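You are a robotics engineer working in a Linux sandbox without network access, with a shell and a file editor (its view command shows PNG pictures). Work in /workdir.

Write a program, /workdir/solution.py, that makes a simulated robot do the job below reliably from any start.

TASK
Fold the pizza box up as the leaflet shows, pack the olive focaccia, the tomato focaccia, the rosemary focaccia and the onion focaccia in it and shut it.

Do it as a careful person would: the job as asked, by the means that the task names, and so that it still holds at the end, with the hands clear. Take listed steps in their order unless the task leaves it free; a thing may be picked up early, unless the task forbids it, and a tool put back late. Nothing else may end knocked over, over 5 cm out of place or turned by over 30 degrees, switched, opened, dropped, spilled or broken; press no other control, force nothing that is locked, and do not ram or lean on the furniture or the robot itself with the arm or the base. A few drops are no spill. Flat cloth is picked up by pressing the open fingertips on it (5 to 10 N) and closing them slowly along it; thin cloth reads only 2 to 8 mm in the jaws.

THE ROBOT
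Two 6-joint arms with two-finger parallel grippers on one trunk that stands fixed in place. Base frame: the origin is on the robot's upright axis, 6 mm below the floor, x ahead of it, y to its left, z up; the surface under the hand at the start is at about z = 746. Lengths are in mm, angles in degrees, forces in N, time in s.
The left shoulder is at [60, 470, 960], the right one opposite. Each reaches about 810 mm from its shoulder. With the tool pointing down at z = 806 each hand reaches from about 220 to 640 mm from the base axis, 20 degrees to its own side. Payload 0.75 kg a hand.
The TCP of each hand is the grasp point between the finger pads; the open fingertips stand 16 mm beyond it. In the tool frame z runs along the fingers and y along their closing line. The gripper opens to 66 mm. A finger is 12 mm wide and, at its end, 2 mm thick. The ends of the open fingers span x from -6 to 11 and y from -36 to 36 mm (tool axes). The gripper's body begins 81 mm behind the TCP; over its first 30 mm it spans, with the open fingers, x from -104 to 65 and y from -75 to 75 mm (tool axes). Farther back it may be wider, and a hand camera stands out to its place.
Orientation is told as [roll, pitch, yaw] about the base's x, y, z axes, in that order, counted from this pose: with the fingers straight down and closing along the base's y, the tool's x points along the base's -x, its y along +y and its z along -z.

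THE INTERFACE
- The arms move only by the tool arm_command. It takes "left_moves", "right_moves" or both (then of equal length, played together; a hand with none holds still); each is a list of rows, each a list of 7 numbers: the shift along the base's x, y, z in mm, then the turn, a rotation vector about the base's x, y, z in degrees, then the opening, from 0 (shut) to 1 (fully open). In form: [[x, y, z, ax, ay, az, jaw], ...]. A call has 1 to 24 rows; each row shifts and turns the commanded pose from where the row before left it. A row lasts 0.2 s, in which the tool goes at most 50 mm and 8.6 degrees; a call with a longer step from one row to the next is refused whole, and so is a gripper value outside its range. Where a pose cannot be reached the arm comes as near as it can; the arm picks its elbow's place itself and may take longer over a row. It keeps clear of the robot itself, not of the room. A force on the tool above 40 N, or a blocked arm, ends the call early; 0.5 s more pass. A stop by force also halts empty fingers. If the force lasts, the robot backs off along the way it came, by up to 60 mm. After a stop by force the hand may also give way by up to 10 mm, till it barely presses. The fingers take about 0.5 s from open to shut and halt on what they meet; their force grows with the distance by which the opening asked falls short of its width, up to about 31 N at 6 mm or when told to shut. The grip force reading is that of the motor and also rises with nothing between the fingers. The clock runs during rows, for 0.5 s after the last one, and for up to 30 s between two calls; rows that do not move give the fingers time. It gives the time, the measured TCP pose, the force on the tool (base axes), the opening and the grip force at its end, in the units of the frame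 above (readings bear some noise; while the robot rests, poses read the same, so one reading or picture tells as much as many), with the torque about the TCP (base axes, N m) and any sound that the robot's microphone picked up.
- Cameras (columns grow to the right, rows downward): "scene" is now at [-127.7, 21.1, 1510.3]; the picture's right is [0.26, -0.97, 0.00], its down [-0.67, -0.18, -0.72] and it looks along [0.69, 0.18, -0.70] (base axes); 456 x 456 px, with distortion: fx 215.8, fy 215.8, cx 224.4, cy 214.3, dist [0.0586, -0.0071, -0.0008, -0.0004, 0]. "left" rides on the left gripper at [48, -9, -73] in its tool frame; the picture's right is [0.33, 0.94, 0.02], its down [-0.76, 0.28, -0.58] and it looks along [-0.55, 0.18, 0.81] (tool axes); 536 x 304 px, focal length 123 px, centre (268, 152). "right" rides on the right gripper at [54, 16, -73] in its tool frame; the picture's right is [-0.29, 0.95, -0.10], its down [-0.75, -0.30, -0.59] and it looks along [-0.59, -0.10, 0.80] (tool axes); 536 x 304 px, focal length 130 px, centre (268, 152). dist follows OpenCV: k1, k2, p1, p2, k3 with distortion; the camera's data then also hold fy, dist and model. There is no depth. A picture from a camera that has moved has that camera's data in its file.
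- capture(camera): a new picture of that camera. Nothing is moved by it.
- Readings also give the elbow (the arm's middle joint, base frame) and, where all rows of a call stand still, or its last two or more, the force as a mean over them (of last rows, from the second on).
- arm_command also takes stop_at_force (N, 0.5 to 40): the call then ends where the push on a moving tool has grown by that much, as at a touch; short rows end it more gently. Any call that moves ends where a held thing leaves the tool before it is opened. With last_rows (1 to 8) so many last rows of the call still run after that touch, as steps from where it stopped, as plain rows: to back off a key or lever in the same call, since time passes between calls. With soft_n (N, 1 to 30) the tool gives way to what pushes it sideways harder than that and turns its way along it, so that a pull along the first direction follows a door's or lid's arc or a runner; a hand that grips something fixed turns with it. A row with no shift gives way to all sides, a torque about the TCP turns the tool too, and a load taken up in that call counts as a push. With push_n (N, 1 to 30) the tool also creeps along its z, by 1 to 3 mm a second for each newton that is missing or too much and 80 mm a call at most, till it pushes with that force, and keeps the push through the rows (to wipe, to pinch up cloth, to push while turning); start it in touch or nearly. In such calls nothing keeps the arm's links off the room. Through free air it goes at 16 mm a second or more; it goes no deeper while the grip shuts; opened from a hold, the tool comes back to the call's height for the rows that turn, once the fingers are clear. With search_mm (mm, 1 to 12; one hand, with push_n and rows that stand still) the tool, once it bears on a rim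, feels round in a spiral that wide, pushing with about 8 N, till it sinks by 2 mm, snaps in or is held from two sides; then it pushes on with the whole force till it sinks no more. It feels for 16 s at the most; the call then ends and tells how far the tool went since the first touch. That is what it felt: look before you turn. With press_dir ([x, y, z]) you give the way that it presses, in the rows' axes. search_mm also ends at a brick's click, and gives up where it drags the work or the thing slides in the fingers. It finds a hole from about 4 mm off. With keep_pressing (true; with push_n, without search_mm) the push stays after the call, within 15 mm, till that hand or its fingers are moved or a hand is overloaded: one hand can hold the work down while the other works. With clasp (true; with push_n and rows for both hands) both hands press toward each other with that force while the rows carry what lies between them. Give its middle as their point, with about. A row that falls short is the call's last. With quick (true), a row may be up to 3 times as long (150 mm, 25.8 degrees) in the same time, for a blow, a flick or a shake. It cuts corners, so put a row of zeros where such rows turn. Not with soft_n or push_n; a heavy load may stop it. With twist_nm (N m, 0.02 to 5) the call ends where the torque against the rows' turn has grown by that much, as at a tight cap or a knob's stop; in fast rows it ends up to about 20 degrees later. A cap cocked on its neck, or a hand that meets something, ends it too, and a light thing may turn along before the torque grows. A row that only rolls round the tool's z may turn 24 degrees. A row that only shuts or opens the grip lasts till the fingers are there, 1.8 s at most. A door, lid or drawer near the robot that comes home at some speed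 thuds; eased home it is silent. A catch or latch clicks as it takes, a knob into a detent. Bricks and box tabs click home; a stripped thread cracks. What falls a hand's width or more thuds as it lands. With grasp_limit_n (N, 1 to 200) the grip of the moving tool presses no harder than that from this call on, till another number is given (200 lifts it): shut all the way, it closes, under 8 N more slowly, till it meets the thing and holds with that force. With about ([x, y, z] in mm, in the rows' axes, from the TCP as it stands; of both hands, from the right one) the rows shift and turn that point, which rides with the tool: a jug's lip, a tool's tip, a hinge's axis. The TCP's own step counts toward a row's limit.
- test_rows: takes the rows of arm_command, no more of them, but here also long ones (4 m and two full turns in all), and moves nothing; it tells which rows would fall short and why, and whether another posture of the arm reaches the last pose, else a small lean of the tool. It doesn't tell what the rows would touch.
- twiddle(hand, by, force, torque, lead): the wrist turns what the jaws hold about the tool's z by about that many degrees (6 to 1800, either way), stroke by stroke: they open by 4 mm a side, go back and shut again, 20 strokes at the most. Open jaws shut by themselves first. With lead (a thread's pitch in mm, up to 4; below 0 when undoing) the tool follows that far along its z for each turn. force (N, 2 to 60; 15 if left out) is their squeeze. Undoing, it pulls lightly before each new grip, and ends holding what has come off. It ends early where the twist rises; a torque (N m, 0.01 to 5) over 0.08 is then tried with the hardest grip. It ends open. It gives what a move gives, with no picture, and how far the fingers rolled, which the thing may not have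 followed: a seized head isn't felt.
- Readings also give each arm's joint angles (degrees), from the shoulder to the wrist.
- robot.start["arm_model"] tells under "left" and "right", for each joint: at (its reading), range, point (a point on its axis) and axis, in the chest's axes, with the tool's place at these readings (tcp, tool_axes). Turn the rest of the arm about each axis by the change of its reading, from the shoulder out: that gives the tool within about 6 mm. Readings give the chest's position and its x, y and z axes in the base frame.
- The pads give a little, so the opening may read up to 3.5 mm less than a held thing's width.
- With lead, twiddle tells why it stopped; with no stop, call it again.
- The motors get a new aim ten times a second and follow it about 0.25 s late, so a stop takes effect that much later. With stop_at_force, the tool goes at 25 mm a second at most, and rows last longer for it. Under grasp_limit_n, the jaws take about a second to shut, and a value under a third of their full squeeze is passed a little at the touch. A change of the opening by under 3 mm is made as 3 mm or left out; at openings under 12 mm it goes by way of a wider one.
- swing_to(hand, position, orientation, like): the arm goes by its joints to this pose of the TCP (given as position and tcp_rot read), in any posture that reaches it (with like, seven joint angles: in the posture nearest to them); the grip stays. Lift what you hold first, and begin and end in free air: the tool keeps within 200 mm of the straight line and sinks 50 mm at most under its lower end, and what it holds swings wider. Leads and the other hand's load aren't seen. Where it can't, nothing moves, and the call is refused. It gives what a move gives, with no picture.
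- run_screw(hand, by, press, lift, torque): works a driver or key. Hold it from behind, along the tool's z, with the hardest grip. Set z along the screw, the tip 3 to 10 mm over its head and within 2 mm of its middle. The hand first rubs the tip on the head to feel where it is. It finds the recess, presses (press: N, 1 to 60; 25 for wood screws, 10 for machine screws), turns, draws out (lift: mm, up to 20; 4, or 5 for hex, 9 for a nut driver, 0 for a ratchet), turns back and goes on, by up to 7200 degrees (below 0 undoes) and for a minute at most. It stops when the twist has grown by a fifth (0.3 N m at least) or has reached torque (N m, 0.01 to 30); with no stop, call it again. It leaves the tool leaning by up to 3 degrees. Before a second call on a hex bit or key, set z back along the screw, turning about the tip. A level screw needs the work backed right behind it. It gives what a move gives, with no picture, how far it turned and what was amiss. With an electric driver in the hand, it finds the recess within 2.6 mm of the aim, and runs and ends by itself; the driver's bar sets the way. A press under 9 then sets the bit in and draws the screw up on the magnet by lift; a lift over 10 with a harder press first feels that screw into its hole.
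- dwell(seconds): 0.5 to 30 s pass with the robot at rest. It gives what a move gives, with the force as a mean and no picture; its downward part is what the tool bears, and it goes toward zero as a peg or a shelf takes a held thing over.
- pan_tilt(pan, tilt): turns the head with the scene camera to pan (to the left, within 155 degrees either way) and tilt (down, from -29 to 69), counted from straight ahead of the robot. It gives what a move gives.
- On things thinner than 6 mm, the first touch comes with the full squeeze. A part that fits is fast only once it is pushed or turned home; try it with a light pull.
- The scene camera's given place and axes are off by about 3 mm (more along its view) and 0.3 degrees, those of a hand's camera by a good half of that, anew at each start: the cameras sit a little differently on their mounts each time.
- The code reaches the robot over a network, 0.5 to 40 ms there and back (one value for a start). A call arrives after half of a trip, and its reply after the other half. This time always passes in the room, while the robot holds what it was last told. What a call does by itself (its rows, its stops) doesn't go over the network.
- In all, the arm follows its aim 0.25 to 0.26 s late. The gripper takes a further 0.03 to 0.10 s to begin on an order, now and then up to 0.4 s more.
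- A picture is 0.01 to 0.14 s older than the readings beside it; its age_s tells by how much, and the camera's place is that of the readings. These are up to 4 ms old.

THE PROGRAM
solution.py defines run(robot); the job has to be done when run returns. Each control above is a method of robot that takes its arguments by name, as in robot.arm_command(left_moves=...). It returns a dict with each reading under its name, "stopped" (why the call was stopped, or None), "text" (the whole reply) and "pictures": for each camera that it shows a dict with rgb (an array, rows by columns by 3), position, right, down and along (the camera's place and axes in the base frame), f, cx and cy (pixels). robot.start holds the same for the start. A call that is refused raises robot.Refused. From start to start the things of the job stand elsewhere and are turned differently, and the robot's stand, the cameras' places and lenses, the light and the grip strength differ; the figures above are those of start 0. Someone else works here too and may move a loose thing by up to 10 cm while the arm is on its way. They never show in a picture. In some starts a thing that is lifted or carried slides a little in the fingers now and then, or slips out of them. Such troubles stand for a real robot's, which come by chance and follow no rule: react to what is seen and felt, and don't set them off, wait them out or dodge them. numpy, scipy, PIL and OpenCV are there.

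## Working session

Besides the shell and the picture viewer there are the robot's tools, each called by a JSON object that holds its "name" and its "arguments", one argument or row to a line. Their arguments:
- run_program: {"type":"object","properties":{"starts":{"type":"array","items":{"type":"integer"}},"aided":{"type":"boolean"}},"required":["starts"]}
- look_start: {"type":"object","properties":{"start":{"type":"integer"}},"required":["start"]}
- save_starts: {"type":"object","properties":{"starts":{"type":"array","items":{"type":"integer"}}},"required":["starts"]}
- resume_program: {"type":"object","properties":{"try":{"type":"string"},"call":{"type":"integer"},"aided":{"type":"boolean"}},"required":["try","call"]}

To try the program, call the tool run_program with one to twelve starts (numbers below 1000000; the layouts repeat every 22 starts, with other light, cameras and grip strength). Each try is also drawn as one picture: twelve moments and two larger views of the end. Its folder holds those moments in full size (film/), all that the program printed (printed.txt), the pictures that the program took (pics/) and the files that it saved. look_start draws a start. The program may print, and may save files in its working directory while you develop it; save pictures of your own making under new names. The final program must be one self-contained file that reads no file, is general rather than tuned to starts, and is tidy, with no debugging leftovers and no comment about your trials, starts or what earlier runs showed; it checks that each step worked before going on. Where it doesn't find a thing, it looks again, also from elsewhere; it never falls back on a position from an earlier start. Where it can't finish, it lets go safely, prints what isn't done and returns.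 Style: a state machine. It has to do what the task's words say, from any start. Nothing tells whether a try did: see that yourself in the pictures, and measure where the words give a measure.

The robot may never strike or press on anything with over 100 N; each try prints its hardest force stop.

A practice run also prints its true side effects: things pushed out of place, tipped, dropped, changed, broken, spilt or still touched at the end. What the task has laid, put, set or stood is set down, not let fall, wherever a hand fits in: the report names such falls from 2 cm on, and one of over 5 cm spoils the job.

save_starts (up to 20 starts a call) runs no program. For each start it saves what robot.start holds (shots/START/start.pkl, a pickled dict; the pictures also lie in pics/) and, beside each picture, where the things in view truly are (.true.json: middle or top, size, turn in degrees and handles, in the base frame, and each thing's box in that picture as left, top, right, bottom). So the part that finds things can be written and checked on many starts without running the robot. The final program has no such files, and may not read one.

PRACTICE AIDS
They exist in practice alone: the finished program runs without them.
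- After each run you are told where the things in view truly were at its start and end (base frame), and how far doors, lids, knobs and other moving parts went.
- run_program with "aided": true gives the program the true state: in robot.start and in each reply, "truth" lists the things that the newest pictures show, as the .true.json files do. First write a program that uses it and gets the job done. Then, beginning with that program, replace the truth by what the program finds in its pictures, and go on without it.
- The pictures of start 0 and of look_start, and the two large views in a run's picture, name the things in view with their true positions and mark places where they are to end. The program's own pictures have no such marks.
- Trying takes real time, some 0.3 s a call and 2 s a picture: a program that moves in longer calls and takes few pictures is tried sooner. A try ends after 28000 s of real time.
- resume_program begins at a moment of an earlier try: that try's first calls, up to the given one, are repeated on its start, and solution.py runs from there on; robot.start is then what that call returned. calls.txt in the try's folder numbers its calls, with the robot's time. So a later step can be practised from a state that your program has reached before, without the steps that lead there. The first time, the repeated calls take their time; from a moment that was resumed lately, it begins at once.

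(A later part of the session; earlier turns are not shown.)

{"name": "run_program", "arguments": {
  "starts": [162,163,164,165,166,167,168,170,171,172,176,179]
}}

```text
start 162: the program ran to its end; ended at 1624 s after 827 calls; force stops 0; side effects: none; picture: runs/136_start162/film.png
truly, at the start (base frame, mm): pizza box middle [287.0, 71.0, 738.0], turned -10.0 degrees; olive focaccia middle [463.0, -203.0, 759.0], turned 144.0 degrees; pizza box inside top [287.0, 72.0, 740.0], turned -10.0 degrees; tomato focaccia middle [510.0, -279.0, 759.0], turned -14.0 degrees; rosemary focaccia middle [401.0, -312.0, 759.0], turned 91.0 degrees; onion focaccia middle [384.0, -228.0, 759.0], turned 156.0 degrees; pizza box right side middle [411.0, 49.0, 738.0], turned to 0.0 degrees (shut 90.0, open 0.0); pizza box back wall middle [305.0, 175.0, 738.0], turned to -0.0 degrees (shut 90.0, open 0.0); pizza box front wall middle [269.0, -34.0, 738.0], turned to -0.0 degrees (shut 90.0, open 0.0); pizza box right back ear middle [429.0, 153.0, 738.0], turned to 0.0 degrees (shut 90.0, open 0.0); pizza box right front ear middle [392.0, -57.0, 738.0], turned to -0.0 degrees (shut 90.0, open 0.0); serving board middle [439.0, -249.0, 743.0], turned -63.0 degrees; pizza box wall top middle [264.0, -61.0, 738.0], turned to -0.0 degrees (shut 90.0, open 0.0); pizza box inner wall middle [260.0, -87.0, 738.0], turned to -0.0 degrees (shut 90.0, open 0.0); pizza box left back ear middle [181.0, 196.0, 738.0], turned to 0.0 degrees (shut 90.0, open 0.0); pizza box lid middle [322.0, 274.0, 738.0], turned to 0.0 degrees (shut 90.0, open 0.0)
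truly, at the end (base frame, mm): pizza box wall top middle [394.0, -76.0, 787.0], turned to 90.0 degrees (shut 90.0, open 0.0); pizza box front wall middle [394.0, -80.0, 763.0], turned to 89.4 degrees (shut 90.0, open 0.0); pizza box inner wall middle [394.0, -73.0, 763.0], turned to 89.2 degrees (shut 90.0, open 0.0); pizza box lid flap middle [394.0, -68.0, 763.0], turned to 85.9 degrees (shut 90.0, open 0.0); pizza box left lid wing middle [300.0, 7.0, 766.0], turned to 100.0 degrees (shut 90.0, open 0.0); pizza box lid middle [394.0, 9.0, 784.0], turned to 93.9 degrees (shut 90.0, open 0.0); pizza box left side middle [293.0, 2.0, 763.0], turned to 90.5 degrees (shut 90.0, open 0.0); pizza box back wall middle [394.0, 85.0, 763.0], turned to 87.6 degrees (shut 90.0, open 0.0); serving board middle [439.0, -249.0, 743.0], turned -63.0 degrees; pizza box right side middle [496.0, 2.0, 763.0], turned to 89.7 degrees (shut 90.0, open 0.0); leaflet middle [703.0, 71.0, 870.0], turned -89.0 degrees
truly, parts that move: pizza box right side turns from 90 (shut) to 0 (open) degrees: 0 at the start, 0 to 143.9 on the way, 89.7 at the end; pizza box back wall turns from 90 (shut) to 0 (open) degrees: -0 at the start, -1.6 to 90.6 on the way, 87.6 at the end; pizza box front wall turns from 90 (shut) to 0 (open) degrees: -0 at the start, -0 to 91.9 on the way, 89.4 at the end; pizza box right back ear turns from 90 (shut) to 0 (open) degrees: 0 at the start, -17 to 158.4 on the way, 90.6 at the end; pizza box right front ear turns from 90 (shut) to 0 (open) degrees: -0 at the start, -16.7 to 149.8 on the way, 89.6 at the end; pizza box wall top turns from 90 (shut) to 0 (open) degrees: -0 at the start, -0 to 119.1 on the way, 90 at the end; pizza box inner wall turns from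 90 (shut) to 0 (open) degrees: -0 at the start, -0 to 109.5 on the way, 89.2 at the end; pizza box left back ear turns from 90 (shut) to 0 (open) degrees: 0 at the start, -23.6 to 168.8 on the way, 91.1 at the end
Starting over with raising the near side because the finger slipped off the near side.
Starting over with raising the near side because the finger slipped off the near side.
Starting over with raising the near side because the finger slipped off the near side.
Starting over with folding in the far wing because the far wing did not fold flat.
The box is folded, holds the four focaccias and is shut.

start 163: the program ran to its end; ended at 1434 s after 736 calls; force stops 0; side effects: none; picture: runs/136_start163/film.png
truly, at the start (base frame, mm): pizza box middle [368.0, 198.0, 735.0], turned 10.0 degrees; olive focaccia middle [498.0, -159.0, 755.0], turned -115.0 degrees; pizza box inside top [368.0, 200.0, 736.0], turned 10.0 degrees; tomato focaccia middle [626.0, -181.0, 755.0], turned -114.0 degrees; rosemary focaccia middle [579.0, -102.0, 755.0], turned -40.0 degrees; onion focaccia middle [555.0, -225.0, 755.0], turned 64.0 degrees; pizza box front wall middle [387.0, 94.0, 735.0], turned to -0.0 degrees (shut 90.0, open 0.0); pizza box back wall middle [350.0, 302.0, 735.0], turned to -0.0 degrees (shut 90.0, open 0.0); pizza box wall top middle [392.0, 67.0, 735.0], turned to -0.0 degrees (shut 90.0, open 0.0); pizza box right side middle [492.0, 220.0, 735.0], turned to 0.0 degrees (shut 90.0, open 0.0); pizza box left side middle [245.0, 176.0, 735.0], turned to 0.0 degrees (shut 90.0, open 0.0); pizza box inner wall middle [397.0, 41.0, 735.0], turned to -0.0 degrees (shut 90.0, open 0.0); pizza box right front ear middle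 [511.0, 115.0, 735.0], turned to -0.0 degrees (shut 90.0, open 0.0); pizza box left front ear middle [264.0, 70.0, 735.0], turned to -0.0 degrees (shut 90.0, open 0.0); serving board middle [568.0, -170.0, 740.0], turned 42.0 degrees; pizza box right back ear middle [473.0, 324.0, 735.0], turned to 0.0 degrees (shut 90.0, open 0.0)
truly, at the end (base frame, mm): pizza box wall top middle [404.0, -56.0, 783.0], turned to 91.0 degrees (shut 90.0, open 0.0); pizza box front wall middle [405.0, -59.0, 759.0], turned to 89.4 degrees (shut 90.0, open 0.0); pizza box inner wall middle [404.0, -52.0, 759.0], turned to 88.2 degrees (shut 90.0, open 0.0); pizza box lid flap middle [404.0, -48.0, 759.0], turned to 85.5 degrees (shut 90.0, open 0.0); pizza box left lid wing middle [307.0, 23.0, 762.0], turned to 100.8 degrees (shut 90.0, open 0.0); pizza box left side middle [300.0, 18.0, 759.0], turned to 91.3 degrees (shut 90.0, open 0.0); pizza box lid middle [401.0, 30.0, 781.0], turned to 94.2 degrees (shut 90.0, open 0.0); pizza box back wall middle [397.0, 105.0, 759.0], turned to 87.5 degrees (shut 90.0, open 0.0); pizza box right side middle [502.0, 27.0, 759.0], turned to 89.8 degrees (shut 90.0, open 0.0); serving board middle [568.0, -170.0, 740.0], turned 42.0 degrees
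truly, parts that move: pizza box front wall turns from 90 (shut) to 0 (open) degrees: -0 at the start, -0 to 90.5 on the way, 89.4 at the end; pizza box back wall turns from 90 (shut) to 0 (open) degrees: -0 at the start, -1.5 to 90.7 on the way, 87.5 at the end; pizza box wall top turns from 90 (shut) to 0 (open) degrees: -0 at the start, -0 to 116.1 on the way, 91 at the end; pizza box right side turns from 90 (shut) to 0 (open) degrees: 0 at the start, 0 to 140.2 on the way, 89.8 at the end; pizza box left side turns from 90 (shut) to 0 (open) degrees: 0 at the start, 0 to 148.8 on the way, 91.3 at the end; pizza box inner wall turns from 90 (shut) to 0 (open) degrees: -0 at the start, -0 to 108.4 on the way, 88.2 at the end; pizza box right front ear turns from 90 (shut) to 0 (open) degrees: -0 at the start, -8.6 to 149.2 on the way, 89.6 at the end; pizza box left front ear turns from 90 (shut) to 0 (open) degrees: -0 at the start, -29.1 to 151.2 on the way, 89.6 at the end
Starting over with shutting the lid because the lid is folded by only 11 degrees.
Starting over with shutting the lid because the lid is caught on its way.
The box is folded, holds the four focaccias and is shut.

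start 164: the program ran to its end; ended at 1428 s after 748 calls; force stops 0; side effects: none; picture: runs/136_start164/film.png
truly, at the start (base frame, mm): pizza box middle [379.0, 25.0, 741.0], turned 7.0 degrees; olive focaccia middle [634.0, -271.0, 763.0], turned -174.0 degrees; pizza box inside top [379.0, 27.0, 742.0], turned 7.0 degrees; tomato focaccia middle [567.0, -156.0, 763.0], turned 77.0 degrees; rosemary focaccia middle [542.0, -240.0, 763.0], turned -26.0 degrees; onion focaccia middle [657.0, -198.0, 763.0], turned -34.0 degrees; pizza box back wall middle [367.0, 130.0, 741.0], turned to -0.0 degrees (shut 90.0, open 0.0); pizza box inner wall middle [398.0, -134.0, 741.0], turned to -0.0 degrees (shut 90.0, open 0.0); pizza box left back ear middle [242.0, 115.0, 741.0], turned to 0.0 degrees (shut 90.0, open 0.0); pizza box wall top middle [394.0, -107.0, 741.0], turned to -0.0 degrees (shut 90.0, open 0.0); pizza box left side middle [254.0, 10.0, 741.0], turned to 0.0 degrees (shut 90.0, open 0.0); pizza box lid middle [355.0, 230.0, 741.0], turned to 0.0 degrees (shut 90.0, open 0.0); pizza box front wall middle [391.0, -80.0, 741.0], turned to -0.0 degrees (shut 90.0, open 0.0); pizza box left front ear middle [267.0, -96.0, 741.0], turned to -0.0 degrees (shut 90.0, open 0.0); pizza box right back ear middle [492.0, 144.0, 741.0], turned to 0.0 degrees (shut 90.0, open 0.0); pizza box left lid wing middle [240.0, 220.0, 741.0], turned to 0.0 degrees (shut 90.0, open 0.0)
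truly, at the end (base frame, mm): pizza box wall top middle [387.0, -82.0, 789.0], turned to 91.3 degrees (shut 90.0, open 0.0); pizza box front wall middle [387.0, -85.0, 765.0], turned to 89.4 degrees (shut 90.0, open 0.0); pizza box lid flap middle [387.0, -74.0, 768.0], turned to 86.8 degrees (shut 90.0, open 0.0); pizza box inner wall middle [387.0, -78.0, 765.0], turned to 87.9 degrees (shut 90.0, open 0.0); pizza box lid middle [388.0, 4.0, 788.0], turned to 92.9 degrees (shut 90.0, open 0.0); pizza box left lid wing middle [294.0, 2.0, 770.0], turned to 99.8 degrees (shut 90.0, open 0.0); pizza box left side middle [287.0, -1.0, 765.0], turned to 91.5 degrees (shut 90.0, open 0.0); pizza box back wall middle [390.0, 79.0, 765.0], turned to 87.5 degrees (shut 90.0, open 0.0); pizza box right side middle [490.0, -5.0, 765.0], turned to 89.6 degrees (shut 90.0, open 0.0); serving board middle [605.0, -211.0, 746.0], turned 84.0 degrees; leaflet middle [727.0, 154.0, 872.0], turned -86.0 degrees
truly, parts that move: pizza box back wall turns from 90 (shut) to 0 (open) degrees: -0 at the start, -1.5 to 90.7 on the way, 87.5 at the end; pizza box inner wall turns from 90 (shut) to 0 (open) degrees: -0 at the start, -0 to 109.2 on the way, 87.9 at the end; pizza box left back ear turns from 90 (shut) to 0 (open) degrees: 0 at the start, -25.1 to 167 on the way, 91.6 at the end; pizza box wall top turns from 90 (shut) to 0 (open) degrees: -0 at the start, -0 to 120.3 on the way, 91.3 at the end; pizza box left side turns from 90 (shut) to 0 (open) degrees: 0 at the start, 0 to 147.1 on the way, 91.5 at the end; pizza box lid turns from 90 (shut) to 0 (open) degrees: 0 at the start, -2 to 92.9 on the way, 92.9 at the end; pizza box front wall turns from 90 (shut) to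 0 (open) degrees: -0 at the start, -0 to 91.5 on the way, 89.4 at the end; pizza box left front ear turns from 90 (shut) to 0 (open) degrees: -0 at the start, -24.8 to 154.7 on the way, 89.6 at the end
Starting over with raising the far side because the finger slipped off the far side.
Starting over with packing the focaccias because the focaccia has slid in the fingers.
The box is folded, holds the four focaccias and is shut.

start 165: the program ran to its end; ended at 1342 s after 699 calls; force stops 0; side effects: none; picture: runs/136_start165/film.png
truly, at the start (base frame, mm): pizza box middle [361.0, 65.0, 736.0], turned -27.0 degrees; olive focaccia middle [307.0, -293.0, 757.0], turned -59.0 degrees; pizza box inside top [362.0, 67.0, 738.0], turned -27.0 degrees; tomato focaccia middle [380.0, -208.0, 757.0], turned 85.0 degrees; rosemary focaccia middle [394.0, -362.0, 757.0], turned -89.0 degrees; onion focaccia middle [435.0, -299.0, 757.0], turned 178.0 degrees; pizza box front wall middle [314.0, -29.0, 736.0], turned to -0.0 degrees (shut 90.0, open 0.0); pizza box wall top middle [302.0, -54.0, 736.0], turned to -0.0 degrees (shut 90.0, open 0.0); pizza box inner wall middle [290.0, -78.0, 736.0], turned to 0.0 degrees (shut 90.0, open 0.0); pizza box left front ear middle [201.0, 25.0, 736.0], turned to -0.0 degrees (shut 90.0, open 0.0); serving board middle [382.0, -288.0, 741.0], turned -140.0 degrees; pizza box left side middle [249.0, 121.0, 736.0], turned to 0.0 degrees (shut 90.0, open 0.0); pizza box right front ear middle [426.0, -87.0, 736.0], turned to -0.0 degrees (shut 90.0, open 0.0); pizza box right side middle [474.0, 9.0, 736.0], turned to 0.0 degrees (shut 90.0, open 0.0); pizza box back wall middle [408.0, 160.0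, 736.0], turned to -0.0 degrees (shut 90.0, open 0.0); pizza box left back ear middle [296.0, 215.0, 736.0], turned to 0.0 degrees (shut 90.0, open 0.0)
truly, at the end (base frame, mm): pizza box wall top middle [389.0, -83.0, 784.0], turned to 89.2 degrees (shut 90.0, open 0.0); pizza box front wall middle [388.0, -87.0, 760.0], turned to 89.4 degrees (shut 90.0, open 0.0); pizza box inner wall middle [389.0, -80.0, 761.0], turned to 90.0 degrees (shut 90.0, open 0.0); pizza box lid flap middle [390.0, -75.0, 761.0], turned to 86.0 degrees (shut 90.0, open 0.0); pizza box left lid wing middle [306.0, 10.0, 764.0], turned to 99.4 degrees (shut 90.0, open 0.0); pizza box lid middle [399.0, 1.0, 782.0], turned to 93.7 degrees (shut 90.0, open 0.0); pizza box left side middle [298.0, 7.0, 760.0], turned to 90.3 degrees (shut 90.0, open 0.0); pizza box back wall middle [409.0, 77.0, 760.0], turned to 87.7 degrees (shut 90.0, open 0.0); serving board middle [383.0, -288.0, 741.0], turned -140.0 degrees; pizza box right side middle [499.0, -18.0, 760.0], turned to 89.6 degrees (shut 90.0, open 0.0); leaflet middle [679.0, -4.0, 867.0], turned -99.0 degrees
truly, parts that move: pizza box front wall turns from 90 (shut) to 0 (open) degrees: -0 at the start, -0 to 91.7 on the way, 89.4 at the end; pizza box wall top turns from 90 (shut) to 0 (open) degrees: -0 at the start, -0 to 122.4 on the way, 89.2 at the end; pizza box inner wall turns from 90 (shut) to 0 (open) degrees: 0 at the start, 0 to 108 on the way, 90 at the end; pizza box left front ear turns from 90 (shut) to 0 (open) degrees: -0 at the start, -13.6 to 151.6 on the way, 89.6 at the end; pizza box left side turns from 90 (shut) to 0 (open) degrees: 0 at the start, 0 to 142.6 on the way, 90.3 at the end; pizza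 box right front ear turns from 90 (shut) to 0 (open) degrees: -0 at the start, -12.8 to 142.9 on the way, 89.6 at the end; pizza box right side turns from 90 (shut) to 0 (open) degrees: 0 at the start, 0 to 142.3 on the way, 89.6 at the end; pizza box back wall turns from 90 (shut) to 0 (open) degrees: -0 at the start, -1.5 to 90.8 on the way, 87.7 at the end
The box is folded, holds the four focaccias and is shut.

start 166: the program ran to its end; ended at 1289 s after 675 calls; force stops 0; side effects: none; picture: runs/136_start166/film.png
truly, at the start (base frame, mm): pizza box middle [434.0, 71.0, 747.0], turned -3.0 degrees; olive focaccia middle [382.0, -209.0, 769.0], turned -10.0 degrees; pizza box inside top [434.0, 73.0, 748.0], turned -3.0 degrees; tomato focaccia middle [407.0, -306.0, 769.0], turned -25.0 degrees; rosemary focaccia middle [499.0, -318.0, 769.0], turned 9.0 degrees; onion focaccia middle [491.0, -202.0, 769.0], turned 149.0 degrees; serving board middle [439.0, -271.0, 752.0], turned -179.0 degrees; pizza box left side middle [309.0, 79.0, 747.0], turned to 0.0 degrees (shut 90.0, open 0.0); pizza box left front ear middle [302.0, -29.0, 747.0], turned to -0.0 degrees (shut 90.0, open 0.0); pizza box inner wall middle [425.0, -89.0, 747.0], turned to -0.0 degrees (shut 90.0, open 0.0); pizza box left back ear middle [315.0, 184.0, 747.0], turned to 0.0 degrees (shut 90.0, open 0.0); pizza box wall top middle [426.0, -62.0, 747.0], turned to -0.0 degrees (shut 90.0, open 0.0); pizza box front wall middle [428.0, -34.0, 747.0], turned to -0.0 degrees (shut 90.0, open 0.0); pizza box back wall middle [441.0, 177.0, 747.0], turned to -0.0 degrees (shut 90.0, open 0.0); pizza box left lid wing middle [332.0, 287.0, 747.0],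 turned to 0.0 degrees (shut 90.0, open 0.0); pizza box right front ear middle [553.0, -44.0, 747.0], turned to -0.0 degrees (shut 90.0, open 0.0)
truly, at the end (base frame, mm): pizza box middle [391.0, -2.0, 747.0], turned -2.0 degrees; pizza box wall top middle [388.0, -80.0, 795.0], turned to 89.4 degrees (shut 90.0, open 0.0); pizza box lid flap middle [388.0, -72.0, 776.0], turned to 87.3 degrees (shut 90.0, open 0.0); pizza box front wall middle [388.0, -83.0, 771.0], turned to 89.4 degrees (shut 90.0, open 0.0); pizza box inner wall middle [388.0, -76.0, 771.0], turned to 89.7 degrees (shut 90.0, open 0.0); pizza box left lid wing middle [297.0, 6.0, 777.0], turned to 99.6 degrees (shut 90.0, open 0.0); pizza box lid middle [391.0, 6.0, 795.0], turned to 92.3 degrees (shut 90.0, open 0.0); pizza box left side middle [290.0, 2.0, 771.0], turned to 91.4 degrees (shut 90.0, open 0.0); pizza box back wall middle [394.0, 81.0, 771.0], turned to 87.4 degrees (shut 90.0, open 0.0); serving board middle [439.0, -271.0, 752.0], turned -179.0 degrees; pizza box right side middle [493.0, -5.0, 771.0], turned to 89.5 degrees (shut 90.0, open 0.0); leaflet middle [695.0, 122.0, 878.0], turned -87.0 degrees
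truly, parts that move: pizza box left side turns from 90 (shut) to 0 (open) degrees: 0 at the start, 0 to 146.7 on the way, 91.4 at the end; pizza box left front ear turns from 90 (shut) to 0 (open) degrees: -0 at the start, -23.8 to 154.6 on the way, 89.6 at the end; pizza box inner wall turns from 90 (shut) to 0 (open) degrees: -0 at the start, -0 to 106.8 on the way, 89.7 at the end; pizza box left back ear turns from 90 (shut) to 0 (open) degrees: 0 at the start, -24.1 to 168.7 on the way, 90.1 at the end; pizza box wall top turns from 90 (shut) to 0 (open) degrees: -0 at the start, -0 to 113.5 on the way, 89.4 at the end; pizza box front wall turns from 90 (shut) to 0 (open) degrees: -0 at the start, -0 to 92.8 on the way, 89.4 at the end; pizza box back wall turns from 90 (shut) to 0 (open) degrees: -0 at the start, -1.5 to 90.8 on the way, 87.4 at the end; pizza box left lid wing turns from 90 (shut) to 0 (open) degrees: 0 at the start, 0 to 172 on the way, 99.6 at the end
The box is folded, holds the four focaccias and is shut.

start 167: the program ran to its end; ended at 1388 s after 708 calls; force stops 0; side effects: none; picture: runs/136_start167/film.png
truly, at the start (base frame, mm): pizza box middle [382.0, 184.0, 746.0], turned 5.0 degrees; olive focaccia middle [551.0, -109.0, 768.0], turned 175.0 degrees; pizza box inside top [381.0, 185.0, 748.0], turned 5.0 degrees; tomato focaccia middle [562.0, -199.0, 768.0], turned 174.0 degrees; rosemary focaccia middle [473.0, -211.0, 768.0], turned -137.0 degrees; onion focaccia middle [444.0, -122.0, 768.0], turned 15.0 degrees; pizza box left side middle [256.0, 173.0, 746.0], turned to 0.0 degrees (shut 90.0, open 0.0); pizza box front wall middle [391.0, 78.0, 746.0], turned to -0.0 degrees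 (shut 90.0, open 0.0); pizza box left front ear middle [266.0, 66.0, 746.0], turned to -0.0 degrees (shut 90.0, open 0.0); pizza box wall top middle [393.0, 51.0, 746.0], turned to -0.0 degrees (shut 90.0, open 0.0); pizza box inner wall middle [395.0, 24.0, 746.0], turned to 0.0 degrees (shut 90.0, open 0.0); pizza box back wall middle [373.0, 289.0, 746.0], turned to -0.0 degrees (shut 90.0, open 0.0); pizza box left back ear middle [248.0, 278.0, 746.0], turned to 0.0 degrees (shut 90.0, open 0.0); pizza box right side middle [507.0, 195.0, 746.0], turned to 0.0 degrees (shut 90.0, open 0.0); pizza box right front ear middle [516.0, 87.0, 746.0], turned to -0.0 degrees (shut 90.0, open 0.0); serving board middle [523.0, -156.0, 751.0], turned -76.0 degrees
truly, at the end (base frame, mm): pizza box middle [378.0, 27.0, 746.0], turned 2.0 degrees; pizza box wall top middle [380.0, -52.0, 794.0], turned to 91.0 degrees (shut 90.0, open 0.0); pizza box lid flap middle [380.0, -44.0, 775.0], turned to 87.4 degrees (shut 90.0, open 0.0); pizza box front wall middle [380.0, -55.0, 770.0], turned to 89.4 degrees (shut 90.0, open 0.0); pizza box inner wall middle [380.0, -48.0, 771.0], turned to 88.1 degrees (shut 90.0, open 0.0); pizza box left lid wing middle [284.0, 28.0, 776.0], turned to 99.9 degrees (shut 90.0, open 0.0); pizza box lid middle [377.0, 34.0, 795.0], turned to 92.2 degrees (shut 90.0, open 0.0); pizza box left side middle [276.0, 24.0, 770.0], turned to 89.6 degrees (shut 90.0, open 0.0); pizza box back wall middle [375.0, 109.0, 770.0], turned to 87.5 degrees (shut 90.0, open 0.0); pizza box right side middle [478.0, 30.0, 770.0], turned to 91.6 degrees (shut 90.0, open 0.0); serving board middle [522.0, -156.0, 751.0], turned -76.0 degrees; leaflet middle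 [665.0, 210.0, 877.0], turned -89.0 degrees
truly, parts that move: pizza box left side turns from 90 (shut) to 0 (open) degrees: 0 at the start, 0 to 147.4 on the way, 89.6 at the end; pizza box front wall turns from 90 (shut) to 0 (open) degrees: -0 at the start, -0 to 91.5 on the way, 89.4 at the end; pizza box left front ear turns from 90 (shut) to 0 (open) degrees: -0 at the start, -25.8 to 155.3 on the way, 89.6 at the end; pizza box wall top turns from 90 (shut) to 0 (open) degrees: -0 at the start, -0 to 121.2 on the way, 91 at the end; pizza box inner wall turns from 90 (shut) to 0 (open) degrees: 0 at the start, 0 to 108 on the way, 88.1 at the end; pizza box back wall turns from 90 (shut) to 0 (open) degrees: -0 at the start, -1.5 to 90.8 on the way, 87.5 at the end; pizza box left back ear turns from 90 (shut) to 0 (open) degrees: 0 at the start, -26.1 to 169.1 on the way, 91.1 at the end; pizza box right side turns from 90 (shut) to 0 (open) degrees: 0 at the start, 0 to 142.8 on the way, 91.6 at the end
The box is folded, holds the four focaccias and is shut.

start 168: the program ran to its end; ended at 1462 s after 759 calls; force stops 0; side effects: none; picture: runs/136_start168/film.png
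truly, at the start (base frame, mm): pizza box middle [330.0, -22.0, 751.0], turned 11.0 degrees; olive focaccia middle [466.0, -370.0, 771.0], turned -18.0 degrees; pizza box inside top [330.0, -20.0, 752.0], turned 11.0 degrees; tomato focaccia middle [376.0, -285.0, 771.0], turned -170.0 degrees; rosemary focaccia middle [370.0, -360.0, 771.0], turned -118.0 degrees; onion focaccia middle [492.0, -252.0, 771.0], turned 158.0 degrees; pizza box right side middle [454.0, 2.0, 751.0], turned to 0.0 degrees (shut 90.0, open 0.0); pizza box back wall middle [310.0, 82.0, 751.0], turned to -0.0 degrees (shut 90.0, open 0.0); pizza box front wall middle [350.0, -126.0, 751.0], turned to -0.0 degrees (shut 90.0, open 0.0); pizza box wall top middle [356.0, -152.0, 751.0], turned to -0.0 degrees (shut 90.0, open 0.0); pizza box right back ear middle [433.0, 106.0, 751.0], turned to 0.0 degrees (shut 90.0, open 0.0); pizza box left side middle [207.0, -46.0, 751.0], turned to 0.0 degrees (shut 90.0, open 0.0); pizza box right front ear middle [474.0, -103.0, 751.0], turned to -0.0 degrees (shut 90.0, open 0.0); pizza box inner wall middle [361.0, -179.0, 751.0], turned to -0.0 degrees (shut 90.0, open 0.0); pizza box left back ear middle [187.0, 57.0, 751.0], turned to 0.0 degrees (shut 90.0, open 0.0); pizza box left front ear middle [228.0, -151.0, 751.0], turned to -0.0 degrees (shut 90.0, open 0.0)
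truly, at the end (base frame, mm): pizza box wall top middle [393.0, -73.0, 799.0], turned to 90.2 degrees (shut 90.0, open 0.0); pizza box front wall middle [393.0, -76.0, 775.0], turned to 89.4 degrees (shut 90.0, open 0.0); pizza box lid flap middle [393.0, -65.0, 778.0], turned to 86.8 degrees (shut 90.0, open 0.0); pizza box inner wall middle [393.0, -69.0, 775.0], turned to 89.0 degrees (shut 90.0, open 0.0); pizza box left lid wing middle [301.0, 10.0, 780.0], turned to 101.6 degrees (shut 90.0, open 0.0); pizza box lid middle [394.0, 13.0, 798.0], turned to 92.8 degrees (shut 90.0, open 0.0); pizza box left side middle [293.0, 7.0, 775.0], turned to 91.5 degrees (shut 90.0, open 0.0); pizza box back wall middle [395.0, 88.0, 775.0], turned to 87.6 degrees (shut 90.0, open 0.0); pizza box right side middle [496.0, 5.0, 775.0], turned to 89.6 degrees (shut 90.0, open 0.0); serving board middle [431.0, -315.0, 755.0], turned -85.0 degrees; leaflet middle [682.0, 133.0, 882.0], turned -92.0 degrees
truly, parts that move: pizza box right side turns from 90 (shut) to 0 (open) degrees: 0 at the start, 0 to 143.4 on the way, 89.6 at the end; pizza box back wall turns from 90 (shut) to 0 (open) degrees: -0 at the start, -1.5 to 90.7 on the way, 87.6 at the end; pizza box front wall turns from 90 (shut) to 0 (open) degrees: -0 at the start, -0 to 90.5 on the way, 89.4 at the end; pizza box wall top turns from 90 (shut) to 0 (open) degrees: -0 at the start, -0 to 124.4 on the way, 90.2 at the end; pizza box right back ear turns from 90 (shut) to 0 (open) degrees: 0 at the start, -15.6 to 164.9 on the way, 91 at the end; pizza box left side turns from 90 (shut) to 0 (open) degrees: 0 at the start, 0 to 147.9 on the way, 91.5 at the end; pizza box right front ear turns from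 90 (shut) to 0 (open) degrees: -0 at the start, -15.3 to 149.8 on the way, 89.6 at the end; pizza box inner wall turns from 90 (shut) to 0 (open) degrees: -0 at the start, -0 to 109.3 on the way, 89 at the end
Starting over with raising the near side because the finger slipped off the near side.
Starting over with raising the near side because the finger slipped off the near side.
The box is folded, holds the four focaccias and is shut.

start 170: the program ran to its end; ended at 1440 s after 751 calls; force stops 0; side effects: none; picture: runs/136_start170/film.png
truly, at the start (base frame, mm): pizza box middle [402.0, 68.0, 750.0], turned 5.0 degrees; olive focaccia middle [311.0, -193.0, 771.0], turned 98.0 degrees; pizza box inside top [402.0, 69.0, 752.0], turned 5.0 degrees; tomato focaccia middle [286.0, -312.0, 771.0], turned 86.0 degrees; rosemary focaccia middle [375.0, -297.0, 771.0], turned -17.0 degrees; onion focaccia middle [391.0, -230.0, 771.0], turned 49.0 degrees; pizza box left side middle [277.0, 57.0, 750.0], turned to 0.0 degrees (shut 90.0, open 0.0); pizza box front wall middle [411.0, -38.0, 750.0], turned to -0.0 degrees (shut 90.0, open 0.0); pizza box back wall middle [393.0, 173.0, 750.0], turned to -0.0 degrees (shut 90.0, open 0.0); pizza box left front ear middle [286.0, -50.0, 750.0], turned to -0.0 degrees (shut 90.0, open 0.0); pizza box left back ear middle [268.0, 162.0, 750.0], turned to 0.0 degrees (shut 90.0, open 0.0); pizza box wall top middle [413.0, -65.0, 750.0], turned to -0.0 degrees (shut 90.0, open 0.0); pizza box inner wall middle [416.0, -92.0, 750.0], turned to -0.0 degrees (shut 90.0, open 0.0); serving board middle [341.0, -256.0, 755.0], turned -9.0 degrees; pizza box right side middle [527.0, 78.0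, 750.0], turned to 0.0 degrees (shut 90.0, open 0.0); pizza box right front ear middle [536.0, -29.0, 750.0], turned to -0.0 degrees (shut 90.0, open 0.0)
truly, at the end (base frame, mm): pizza box middle [412.0, 25.0, 750.0], turned -16.0 degrees; pizza box wall top middle [390.0, -51.0, 798.0], turned to 89.7 degrees (shut 90.0, open 0.0); pizza box front wall middle [389.0, -54.0, 774.0], turned to 89.4 degrees (shut 90.0, open 0.0); pizza box lid flap middle [392.0, -43.0, 777.0], turned to 86.7 degrees (shut 90.0, open 0.0); pizza box inner wall middle [391.0, -47.0, 775.0], turned to 89.5 degrees (shut 90.0, open 0.0); pizza box lid middle [414.0, 31.0, 797.0], turned to 93.0 degrees (shut 90.0, open 0.0); pizza box left lid wing middle [323.0, 55.0, 779.0], turned to 100.1 degrees (shut 90.0, open 0.0); pizza box left side middle [315.0, 53.0, 774.0], turned to 89.6 degrees (shut 90.0, open 0.0); pizza box left back ear middle [363.0, 120.0, 774.0], turned to 91.0 degrees (shut 90.0, open 0.0); pizza box back wall middle [436.0, 104.0, 774.0], turned to 87.6 degrees (shut 90.0, open 0.0); serving board middle [341.0, -256.0, 755.0], turned -9.0 degrees; pizza box right side middle [510.0, -4.0, 774.0], turned to 89.6 degrees (shut 90.0, open 0.0); leaflet middle [703.0, 84.0, 881.0], turned -76.0 degrees
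truly, parts that move: pizza box left side turns from 90 (shut) to 0 (open) degrees: 0 at the start, 0 to 147.8 on the way, 89.6 at the end; pizza box front wall turns from 90 (shut) to 0 (open) degrees: -0 at the start, -0 to 91.2 on the way, 89.4 at the end; pizza box back wall turns from 90 (shut) to 0 (open) degrees: -0 at the start, -1.6 to 90.7 on the way, 87.6 at the end; pizza box left front ear turns from 90 (shut) to 0 (open) degrees: -0 at the start, -27 to 154.5 on the way, 89.6 at the end; pizza box left back ear turns from 90 (shut) to 0 (open) degrees: 0 at the start, -27.3 to 167.8 on the way, 91 at the end; pizza box wall top turns from 90 (shut) to 0 (open) degrees: -0 at the start, -0 to 121.1 on the way, 89.7 at the end; pizza box inner wall turns from 90 (shut) to 0 (open) degrees: -0 at the start, -0 to 108.8 on the way, 89.5 at the end; pizza box right side turns from 90 (shut) to 0 (open) degrees: 0 at the start, 0 to 143.2 on the way, 89.6 at the end
Starting over with raising the near side because the finger slipped off the near side.
Starting over with raising the near side because the finger slipped off the near side.
The box is folded, holds the four focaccias and is shut.

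start 171: the program ran to its end; ended at 1261 s after 653 calls; force stops 0; side effects: none; picture: runs/136_start171/film.png
truly, at the start (base frame, mm): pizza box middle [295.0, 101.0, 733.0], turned -6.0 degrees; olive focaccia middle [474.0, -308.0, 753.0], turned -104.0 degrees; pizza box inside top [295.0, 102.0, 734.0], turned -6.0 degrees; tomato focaccia middle [395.0, -283.0, 753.0], turned 128.0 degrees; rosemary focaccia middle [436.0, -403.0, 753.0], turned 91.0 degrees; onion focaccia middle [362.0, -383.0, 753.0], turned -150.0 degrees; pizza box front wall middle [285.0, -5.0, 733.0], turned to -0.0 degrees (shut 90.0, open 0.0); pizza box wall top middle [282.0, -32.0, 733.0], turned to -0.0 degrees (shut 90.0, open 0.0); pizza box inner wall middle [279.0, -59.0, 733.0], turned to -0.0 degrees (shut 90.0, open 0.0); pizza box right front ear middle [409.0, -18.0, 733.0], turned to -0.0 degrees (shut 90.0, open 0.0); pizza box right side middle [420.0, 89.0, 733.0], turned to 0.0 degrees (shut 90.0, open 0.0); pizza box left side middle [170.0, 113.0, 733.0], turned to 0.0 degrees (shut 90.0, open 0.0); pizza box back wall middle [305.0, 206.0, 733.0], turned to -0.0 degrees (shut 90.0, open 0.0); serving board middle [416.0, -340.0, 737.0], turned -12.0 degrees; pizza box right back ear middle [430.0, 193.0, 733.0], turned to 0.0 degrees (shut 90.0, open 0.0); pizza box left back ear middle [180.0, 217.0, 733.0], turned to 0.0 degrees (shut 90.0, open 0.0)
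truly, at the end (base frame, mm): pizza box middle [399.0, -5.0, 733.0], turned -3.0 degrees; pizza box wall top middle [394.0, -84.0, 781.0], turned to 88.6 degrees (shut 90.0, open 0.0); pizza box front wall middle [394.0, -87.0, 757.0], turned to 89.4 degrees (shut 90.0, open 0.0); pizza box inner wall middle [395.0, -80.0, 757.0], turned to 90.6 degrees (shut 90.0, open 0.0); pizza box lid flap middle [395.0, -75.0, 759.0], turned to 86.4 degrees (shut 90.0, open 0.0); pizza box left lid wing middle [305.0, 4.0, 761.0], turned to 100.5 degrees (shut 90.0, open 0.0); pizza box lid middle [399.0, 2.0, 780.0], turned to 93.3 degrees (shut 90.0, open 0.0); pizza box left side middle [297.0, 0.0, 757.0], turned to 89.6 degrees (shut 90.0, open 0.0); pizza box back wall middle [403.0, 77.0, 757.0], turned to 87.6 degrees (shut 90.0, open 0.0); pizza box right side middle [500.0, -11.0, 757.0], turned to 89.6 degrees (shut 90.0, open 0.0); serving board middle [416.0, -340.0, 737.0], turned -12.0 degrees; leaflet middle [724.0, 181.0, 864.0], turned -101.0 degrees
truly, parts that move: pizza box front wall turns from 90 (shut) to 0 (open) degrees: -0 at the start, -0 to 91.8 on the way, 89.4 at the end; pizza box wall top turns from 90 (shut) to 0 (open) degrees: -0 at the start, -0 to 117 on the way, 88.6 at the end; pizza box inner wall turns from 90 (shut) to 0 (open) degrees: -0 at the start, -0 to 107.9 on the way, 90.6 at the end; pizza box right front ear turns from 90 (shut) to 0 (open) degrees: -0 at the start, -17.2 to 147.7 on the way, 89.6 at the end; pizza box right side turns from 90 (shut) to 0 (open) degrees: 0 at the start, 0 to 144.1 on the way, 89.6 at the end; pizza box left side turns from 90 (shut) to 0 (open) degrees: 0 at the start, 0 to 148.1 on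 the way, 89.6 at the end; pizza box back wall turns from 90 (shut) to 0 (open) degrees: -0 at the start, -1.4 to 90.6 on the way, 87.6 at the end; pizza box right back ear turns from 90 (shut) to 0 (open) degrees: 0 at the start, -17.5 to 162.2 on the way, 91 at the end
The box is folded, holds the four focaccias and is shut.

start 172: the program ran to its end; ended at 1527 s after 809 calls; force stops 0; side effects: none; picture: runs/136_start172/film.png
truly, at the start (base frame, mm): pizza box middle [354.0, 173.0, 740.0], turned -6.0 degrees; olive focaccia middle [420.0, -233.0, 761.0], turned 148.0 degrees; pizza box inside top [354.0, 174.0, 741.0], turned -6.0 degrees; tomato focaccia middle [311.0, -181.0, 761.0], turned 60.0 degrees; rosemary focaccia middle [356.0, -283.0, 761.0], turned 36.0 degrees; onion focaccia middle [382.0, -140.0, 761.0], turned 86.0 degrees; pizza box front wall middle [343.0, 68.0, 740.0], turned to -0.0 degrees (shut 90.0, open 0.0); pizza box wall top middle [339.0, 40.0, 740.0], turned to -0.0 degrees (shut 90.0, open 0.0); pizza box inner wall middle [337.0, 14.0, 740.0], turned to -0.0 degrees (shut 90.0, open 0.0); pizza box left front ear middle [218.0, 80.0, 740.0], turned to -0.0 degrees (shut 90.0, open 0.0); pizza box right front ear middle [467.0, 52.0, 740.0], turned to -0.0 degrees (shut 90.0, open 0.0); pizza box left side middle [229.0, 187.0, 740.0], turned to 0.0 degrees (shut 90.0, open 0.0); pizza box right side middle [479.0, 159.0, 740.0], turned to 0.0 degrees (shut 90.0, open 0.0); serving board middle [370.0, -204.0, 744.0], turned 125.0 degrees; pizza box back wall middle [366.0, 278.0, 740.0], turned to -0.0 degrees (shut 90.0, open 0.0); pizza box left back ear middle [241.0, 291.0, 740.0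], turned to 0.0 degrees (shut 90.0, open 0.0)
truly, at the end (base frame, mm): pizza box middle [386.0, 107.0, 740.0], turned -2.0 degrees; pizza box wall top middle [383.0, 28.0, 788.0], turned to 90.4 degrees (shut 90.0, open 0.0); pizza box front wall middle [383.0, 25.0, 764.0], turned to 89.4 degrees (shut 90.0, open 0.0); pizza box inner wall middle [383.0, 32.0, 764.0], turned to 88.8 degrees (shut 90.0, open 0.0); pizza box lid flap middle [383.0, 37.0, 764.0], turned to 85.9 degrees (shut 90.0, open 0.0); pizza box left lid wing middle [292.0, 114.0, 768.0], turned to 101.0 degrees (shut 90.0, open 0.0); pizza box lid middle [386.0, 114.0, 786.0], turned to 93.8 degrees (shut 90.0, open 0.0); pizza box left side middle [284.0, 110.0, 764.0], turned to 89.6 degrees (shut 90.0, open 0.0); pizza box back wall middle [388.0, 190.0, 764.0], turned to 87.5 degrees (shut 90.0, open 0.0); pizza box right side middle [487.0, 104.0, 764.0], turned to 89.6 degrees (shut 90.0, open 0.0); serving board middle [370.0, -204.0, 744.0], turned 125.0 degrees; leaflet middle [690.0, 105.0, 871.0], turned -95.0 degrees
truly, parts that move: pizza box front wall turns from 90 (shut) to 0 (open) degrees: -0 at the start, -0 to 90.5 on the way, 89.4 at the end; pizza box wall top turns from 90 (shut) to 0 (open) degrees: -0 at the start, -0 to 118.9 on the way, 90.4 at the end; pizza box inner wall turns from 90 (shut) to 0 (open) degrees: -0 at the start, -0 to 108.8 on the way, 88.8 at the end; pizza box left front ear turns from 90 (shut) to 0 (open) degrees: -0 at the start, -28 to 151.1 on the way, 89.6 at the end; pizza box right front ear turns from 90 (shut) to 0 (open) degrees: -0 at the start, -22.2 to 150.3 on the way, 89.6 at the end; pizza box left side turns from 90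 (shut) to 0 (open) degrees: 0 at the start, 0 to 148.4 on the way, 89.6 at the end; pizza box right side turns from 90 (shut) to 0 (open) degrees: 0 at the start, 0 to 146.2 on the way, 89.6 at the end; pizza box back wall turns from 90 (shut) to 0 (open) degrees: -0 at the start, -1.6 to 90.7 on the way, 87.5 at the end
Starting over with raising the far side because the finger slipped off the far side.
Starting over with folding in the far wing because the far wing did not fold flat.
Starting over with packing the focaccias because a focaccia is no longer where it was.
The box is folded, holds the four focaccias and is shut.

start 176: the program ran to its end; ended at 1137 s after 596 calls; force stops 3, the hardest at 44 N; side effects: none; picture: runs/136_start176/film.png
truly, at the start (base frame, mm): pizza box middle [386.0, 265.0, 748.0], turned -14.0 degrees; olive focaccia middle [342.0, -114.0, 770.0], turned -11.0 degrees; pizza box inside top [387.0, 267.0, 749.0], turned -14.0 degrees; tomato focaccia middle [394.0, -64.0, 770.0], turned 48.0 degrees; rosemary focaccia middle [465.0, -84.0, 770.0], turned -84.0 degrees; onion focaccia middle [404.0, -181.0, 770.0], turned -129.0 degrees; serving board middle [404.0, -99.0, 753.0], turned 144.0 degrees; pizza box inner wall middle [348.0, 110.0, 748.0], turned to -0.0 degrees (shut 90.0, open 0.0); pizza box wall top middle [354.0, 136.0, 748.0], turned to -0.0 degrees (shut 90.0, open 0.0); pizza box front wall middle [361.0, 163.0, 748.0], turned to -0.0 degrees (shut 90.0, open 0.0); pizza box left front ear middle [239.0, 191.0, 748.0], turned to -0.0 degrees (shut 90.0, open 0.0); pizza box left side middle [264.0, 295.0, 748.0], turned to 0.0 degrees (shut 90.0, open 0.0); pizza box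 right front ear middle [483.0, 131.0, 748.0], turned to -0.0 degrees (shut 90.0, open 0.0); pizza box right side middle [508.0, 235.0, 748.0], turned to 0.0 degrees (shut 90.0, open 0.0); pizza box back wall middle [412.0, 368.0, 748.0], turned to -0.0 degrees (shut 90.0, open 0.0); pizza box left back ear middle [290.0, 397.0, 748.0], turned to 0.0 degrees (shut 90.0, open 0.0)
truly, at the end (base frame, mm): pizza box middle [374.0, 273.0, 748.0], turned -4.0 degrees; olive focaccia middle [343.0, -113.0, 770.0], turned -12.0 degrees; pizza box inside top [374.0, 275.0, 749.0], turned -4.0 degrees; tomato focaccia middle [396.0, -64.0, 770.0], turned 47.0 degrees; rosemary focaccia middle [467.0, -85.0, 770.0], turned -84.0 degrees; onion focaccia middle [404.0, -181.0, 770.0], turned -130.0 degrees; pizza box left front ear middle [283.0, 180.0, 774.0], turned to 45.3 degrees (shut 90.0, open 0.0); pizza box front wall middle [366.0, 168.0, 752.0], turned to 8.9 degrees (shut 90.0, open 0.0); pizza box right front ear middle [444.0, 186.0, 776.0], turned to 82.4 degrees (shut 90.0, open 0.0); pizza box left side middle [270.0, 280.0, 772.0], turned to 83.4 degrees (shut 90.0, open 0.0); pizza box wall top middle [365.0, 142.0, 758.0], turned to 36.6 degrees (shut 90.0, open 0.0); pizza box inner wall middle [363.0, 122.0, 777.0], turned to -1.2 degrees (shut 90.0, open 0.0); pizza box right side middle [478.0, 266.0, 772.0], turned to 81.8 degrees (shut 90.0, open 0.0); pizza box back wall middle [381.0, 378.0, 748.0], turned to -0.1 degrees (shut 90.0, open 0.0); pizza box left back ear middle [271.0, 385.0, 771.0], turned to -12.3 degrees (shut 90.0, open 0.0); pizza box right back ear middle [486.0, 370.0, 772.0], turned to -1.0 degrees (shut 90.0, open 0.0)
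truly, parts that move: pizza box inner wall turns from 90 (shut) to 0 (open) degrees: -0 at the start, -2.8 to 11.9 on the way, -1.2 at the end; pizza box wall top turns from 90 (shut) to 0 (open) degrees: -0 at the start, -0 to 95.5 on the way, 36.6 at the end; pizza box front wall turns from 90 (shut) to 0 (open) degrees: -0 at the start, -0.1 to 53.7 on the way, 8.9 at the end; pizza box left front ear turns from 90 (shut) to 0 (open) degrees: -0 at the start, -33 to 76.4 on the way, 45.3 at the end; pizza box left side turns from 90 (shut) to 0 (open) degrees: 0 at the start, 0 to 149.8 on the way, 83.4 at the end; pizza box right front ear turns from 90 (shut) to 0 (open) degrees: -0 at the start, -8.3 to 146.4 on the way, 82.4 at the end; pizza box right side turns from 90 (shut) to 0 (open) degrees: 0 at the start, 0 to 140.1 on the way, 81.8 at the end; pizza box back wall turns from 90 (shut) to 0 (open) degrees: -0 at the start, -2.1 to 0.3 on the way, -0.1 at the end
Starting over with raising the near side because the finger slipped off the near side.
Starting over with creasing the front wall because stopped in row 6 (right hand): the force on the tool passed its limit at 43 N (the readings are from after the stop); the commanded pose is now the measured one.
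Starting over with creasing the front wall because stopped in row 7 (right hand): the force on the tool passed its limit at 44 N (the readings are from after the stop); the commanded pose is now the measured one.
Starting over with creasing the front wall because stopped in row 7 (right hand): the force on the tool passed its limit at 44 N (the readings are from after the stop); the commanded pose is now the measured one.
Starting over with bending up the inner wall because a hand fell short of its goal.
Starting over with bending up the inner wall because a hand fell short of its goal.
Starting over with bending up the inner wall because a hand fell short of its goal.
Starting over with bending up the inner wall because a hand fell short of its goal.
Starting over with bending up the inner wall because a hand fell short of its goal.
Stopped because a hand fell short of its goal. Not done: bending up the inner wall, rolling the front wall over, folding in the far back ear, folding in the near back ear, raising the back wall, folding in the far wing, folding in the near wing, folding in the flap, packing the focaccias, shutting the lid.

start 179: the program ran to its end; ended at 1611 s after 824 calls; force stops 0; side effects: none; picture: runs/136_start179/film.png
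truly, at the start (base frame, mm): pizza box middle [389.0, 184.0, 736.0], turned 8.0 degrees; olive focaccia middle [522.0, -178.0, 756.0], turned 122.0 degrees; pizza box inside top [388.0, 185.0, 738.0], turned 8.0 degrees; tomato focaccia middle [595.0, -137.0, 756.0], turned 152.0 degrees; rosemary focaccia middle [455.0, -140.0, 756.0], turned -134.0 degrees; onion focaccia middle [523.0, -84.0, 756.0], turned 88.0 degrees; pizza box left side middle [264.0, 165.0, 736.0], turned to 0.0 degrees (shut 90.0, open 0.0); pizza box front wall middle [404.0, 79.0, 736.0], turned to -0.0 degrees (shut 90.0, open 0.0); pizza box left front ear middle [280.0, 59.0, 736.0], turned to -0.0 degrees (shut 90.0, open 0.0); pizza box wall top middle [408.0, 52.0, 736.0], turned to -0.0 degrees (shut 90.0, open 0.0); pizza box inner wall middle [412.0, 25.0, 736.0], turned to -0.0 degrees (shut 90.0, open 0.0); pizza box left back ear middle [249.0, 270.0, 736.0], turned to 0.0 degrees (shut 90.0, open 0.0); pizza box back wall middle [374.0, 288.0, 736.0], turned to -0.0 degrees (shut 90.0, open 0.0); pizza box right side middle [513.0, 202.0, 736.0], turned to 0.0 degrees (shut 90.0, open 0.0); pizza box right front ear middle [528.0, 95.0, 736.0], turned to -0.0 degrees (shut 90.0, open 0.0); pizza box right back ear middle [498.0, 306.0, 736.0], turned to 0.0 degrees (shut 90.0, open 0.0)
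truly, at the end (base frame, mm): pizza box middle [386.0, 97.0, 736.0], turned -1.0 degrees; pizza box wall top middle [384.0, 18.0, 785.0], turned to 86.9 degrees (shut 90.0, open 0.0); pizza box front wall middle [384.0, 15.0, 760.0], turned to 89.4 degrees (shut 90.0, open 0.0); pizza box inner wall middle [384.0, 22.0, 761.0], turned to 92.3 degrees (shut 90.0, open 0.0); pizza box lid flap middle [384.0, 26.0, 762.0], turned to 86.1 degrees (shut 90.0, open 0.0); pizza box left lid wing middle [292.0, 103.0, 764.0], turned to 98.7 degrees (shut 90.0, open 0.0); pizza box left side middle [284.0, 99.0, 760.0], turned to 89.6 degrees (shut 90.0, open 0.0); pizza box lid middle [386.0, 104.0, 783.0], turned to 93.6 degrees (shut 90.0, open 0.0); pizza box left back ear middle [313.0, 177.0, 760.0], turned to 89.4 degrees (shut 90.0, open 0.0); pizza box back wall middle [388.0, 179.0, 760.0], turned to 87.5 degrees (shut 90.0, open 0.0); pizza box right side middle [488.0, 94.0, 760.0], turned to 89.6 degrees (shut 90.0, open 0.0); serving board middle [517.0, -133.0, 741.0], turned -134.0 degrees; leaflet middle [650.0, 442.0, 867.0], turned -83.0 degrees
truly, parts that move: pizza box left side turns from 90 (shut) to 0 (open) degrees: 0 at the start, 0 to 149.6 on the way, 89.6 at the end; pizza box front wall turns from 90 (shut) to 0 (open) degrees: -0 at the start, -0.1 to 90.5 on the way, 89.4 at the end; pizza box left front ear turns from 90 (shut) to 0 (open) degrees: -0 at the start, -32.1 to 147.1 on the way, 89.6 at the end; pizza box wall top turns from 90 (shut) to 0 (open) degrees: -0 at the start, -0 to 106.3 on the way, 86.9 at the end; pizza box inner wall turns from 90 (shut) to 0 (open) degrees: -0 at the start, -0 to 100.7 on the way, 92.3 at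 the end; pizza box left back ear turns from 90 (shut) to 0 (open) degrees: 0 at the start, -32.6 to 164.7 on the way, 89.4 at the end; pizza box back wall turns from 90 (shut) to 0 (open) degrees: -0 at the start, -1.4 to 90.6 on the way, 87.5 at the end; pizza box right side turns from 90 (shut) to 0 (open) degrees: 0 at the start, 0 to 140.5 on the way, 89.6 at the end
Starting over with creasing the front wall because stopped in row 8 (left hand): the held thing left the tool; the commanded pose is now the measured one.
The box is folded, holds the four focaccias and is shut.
```

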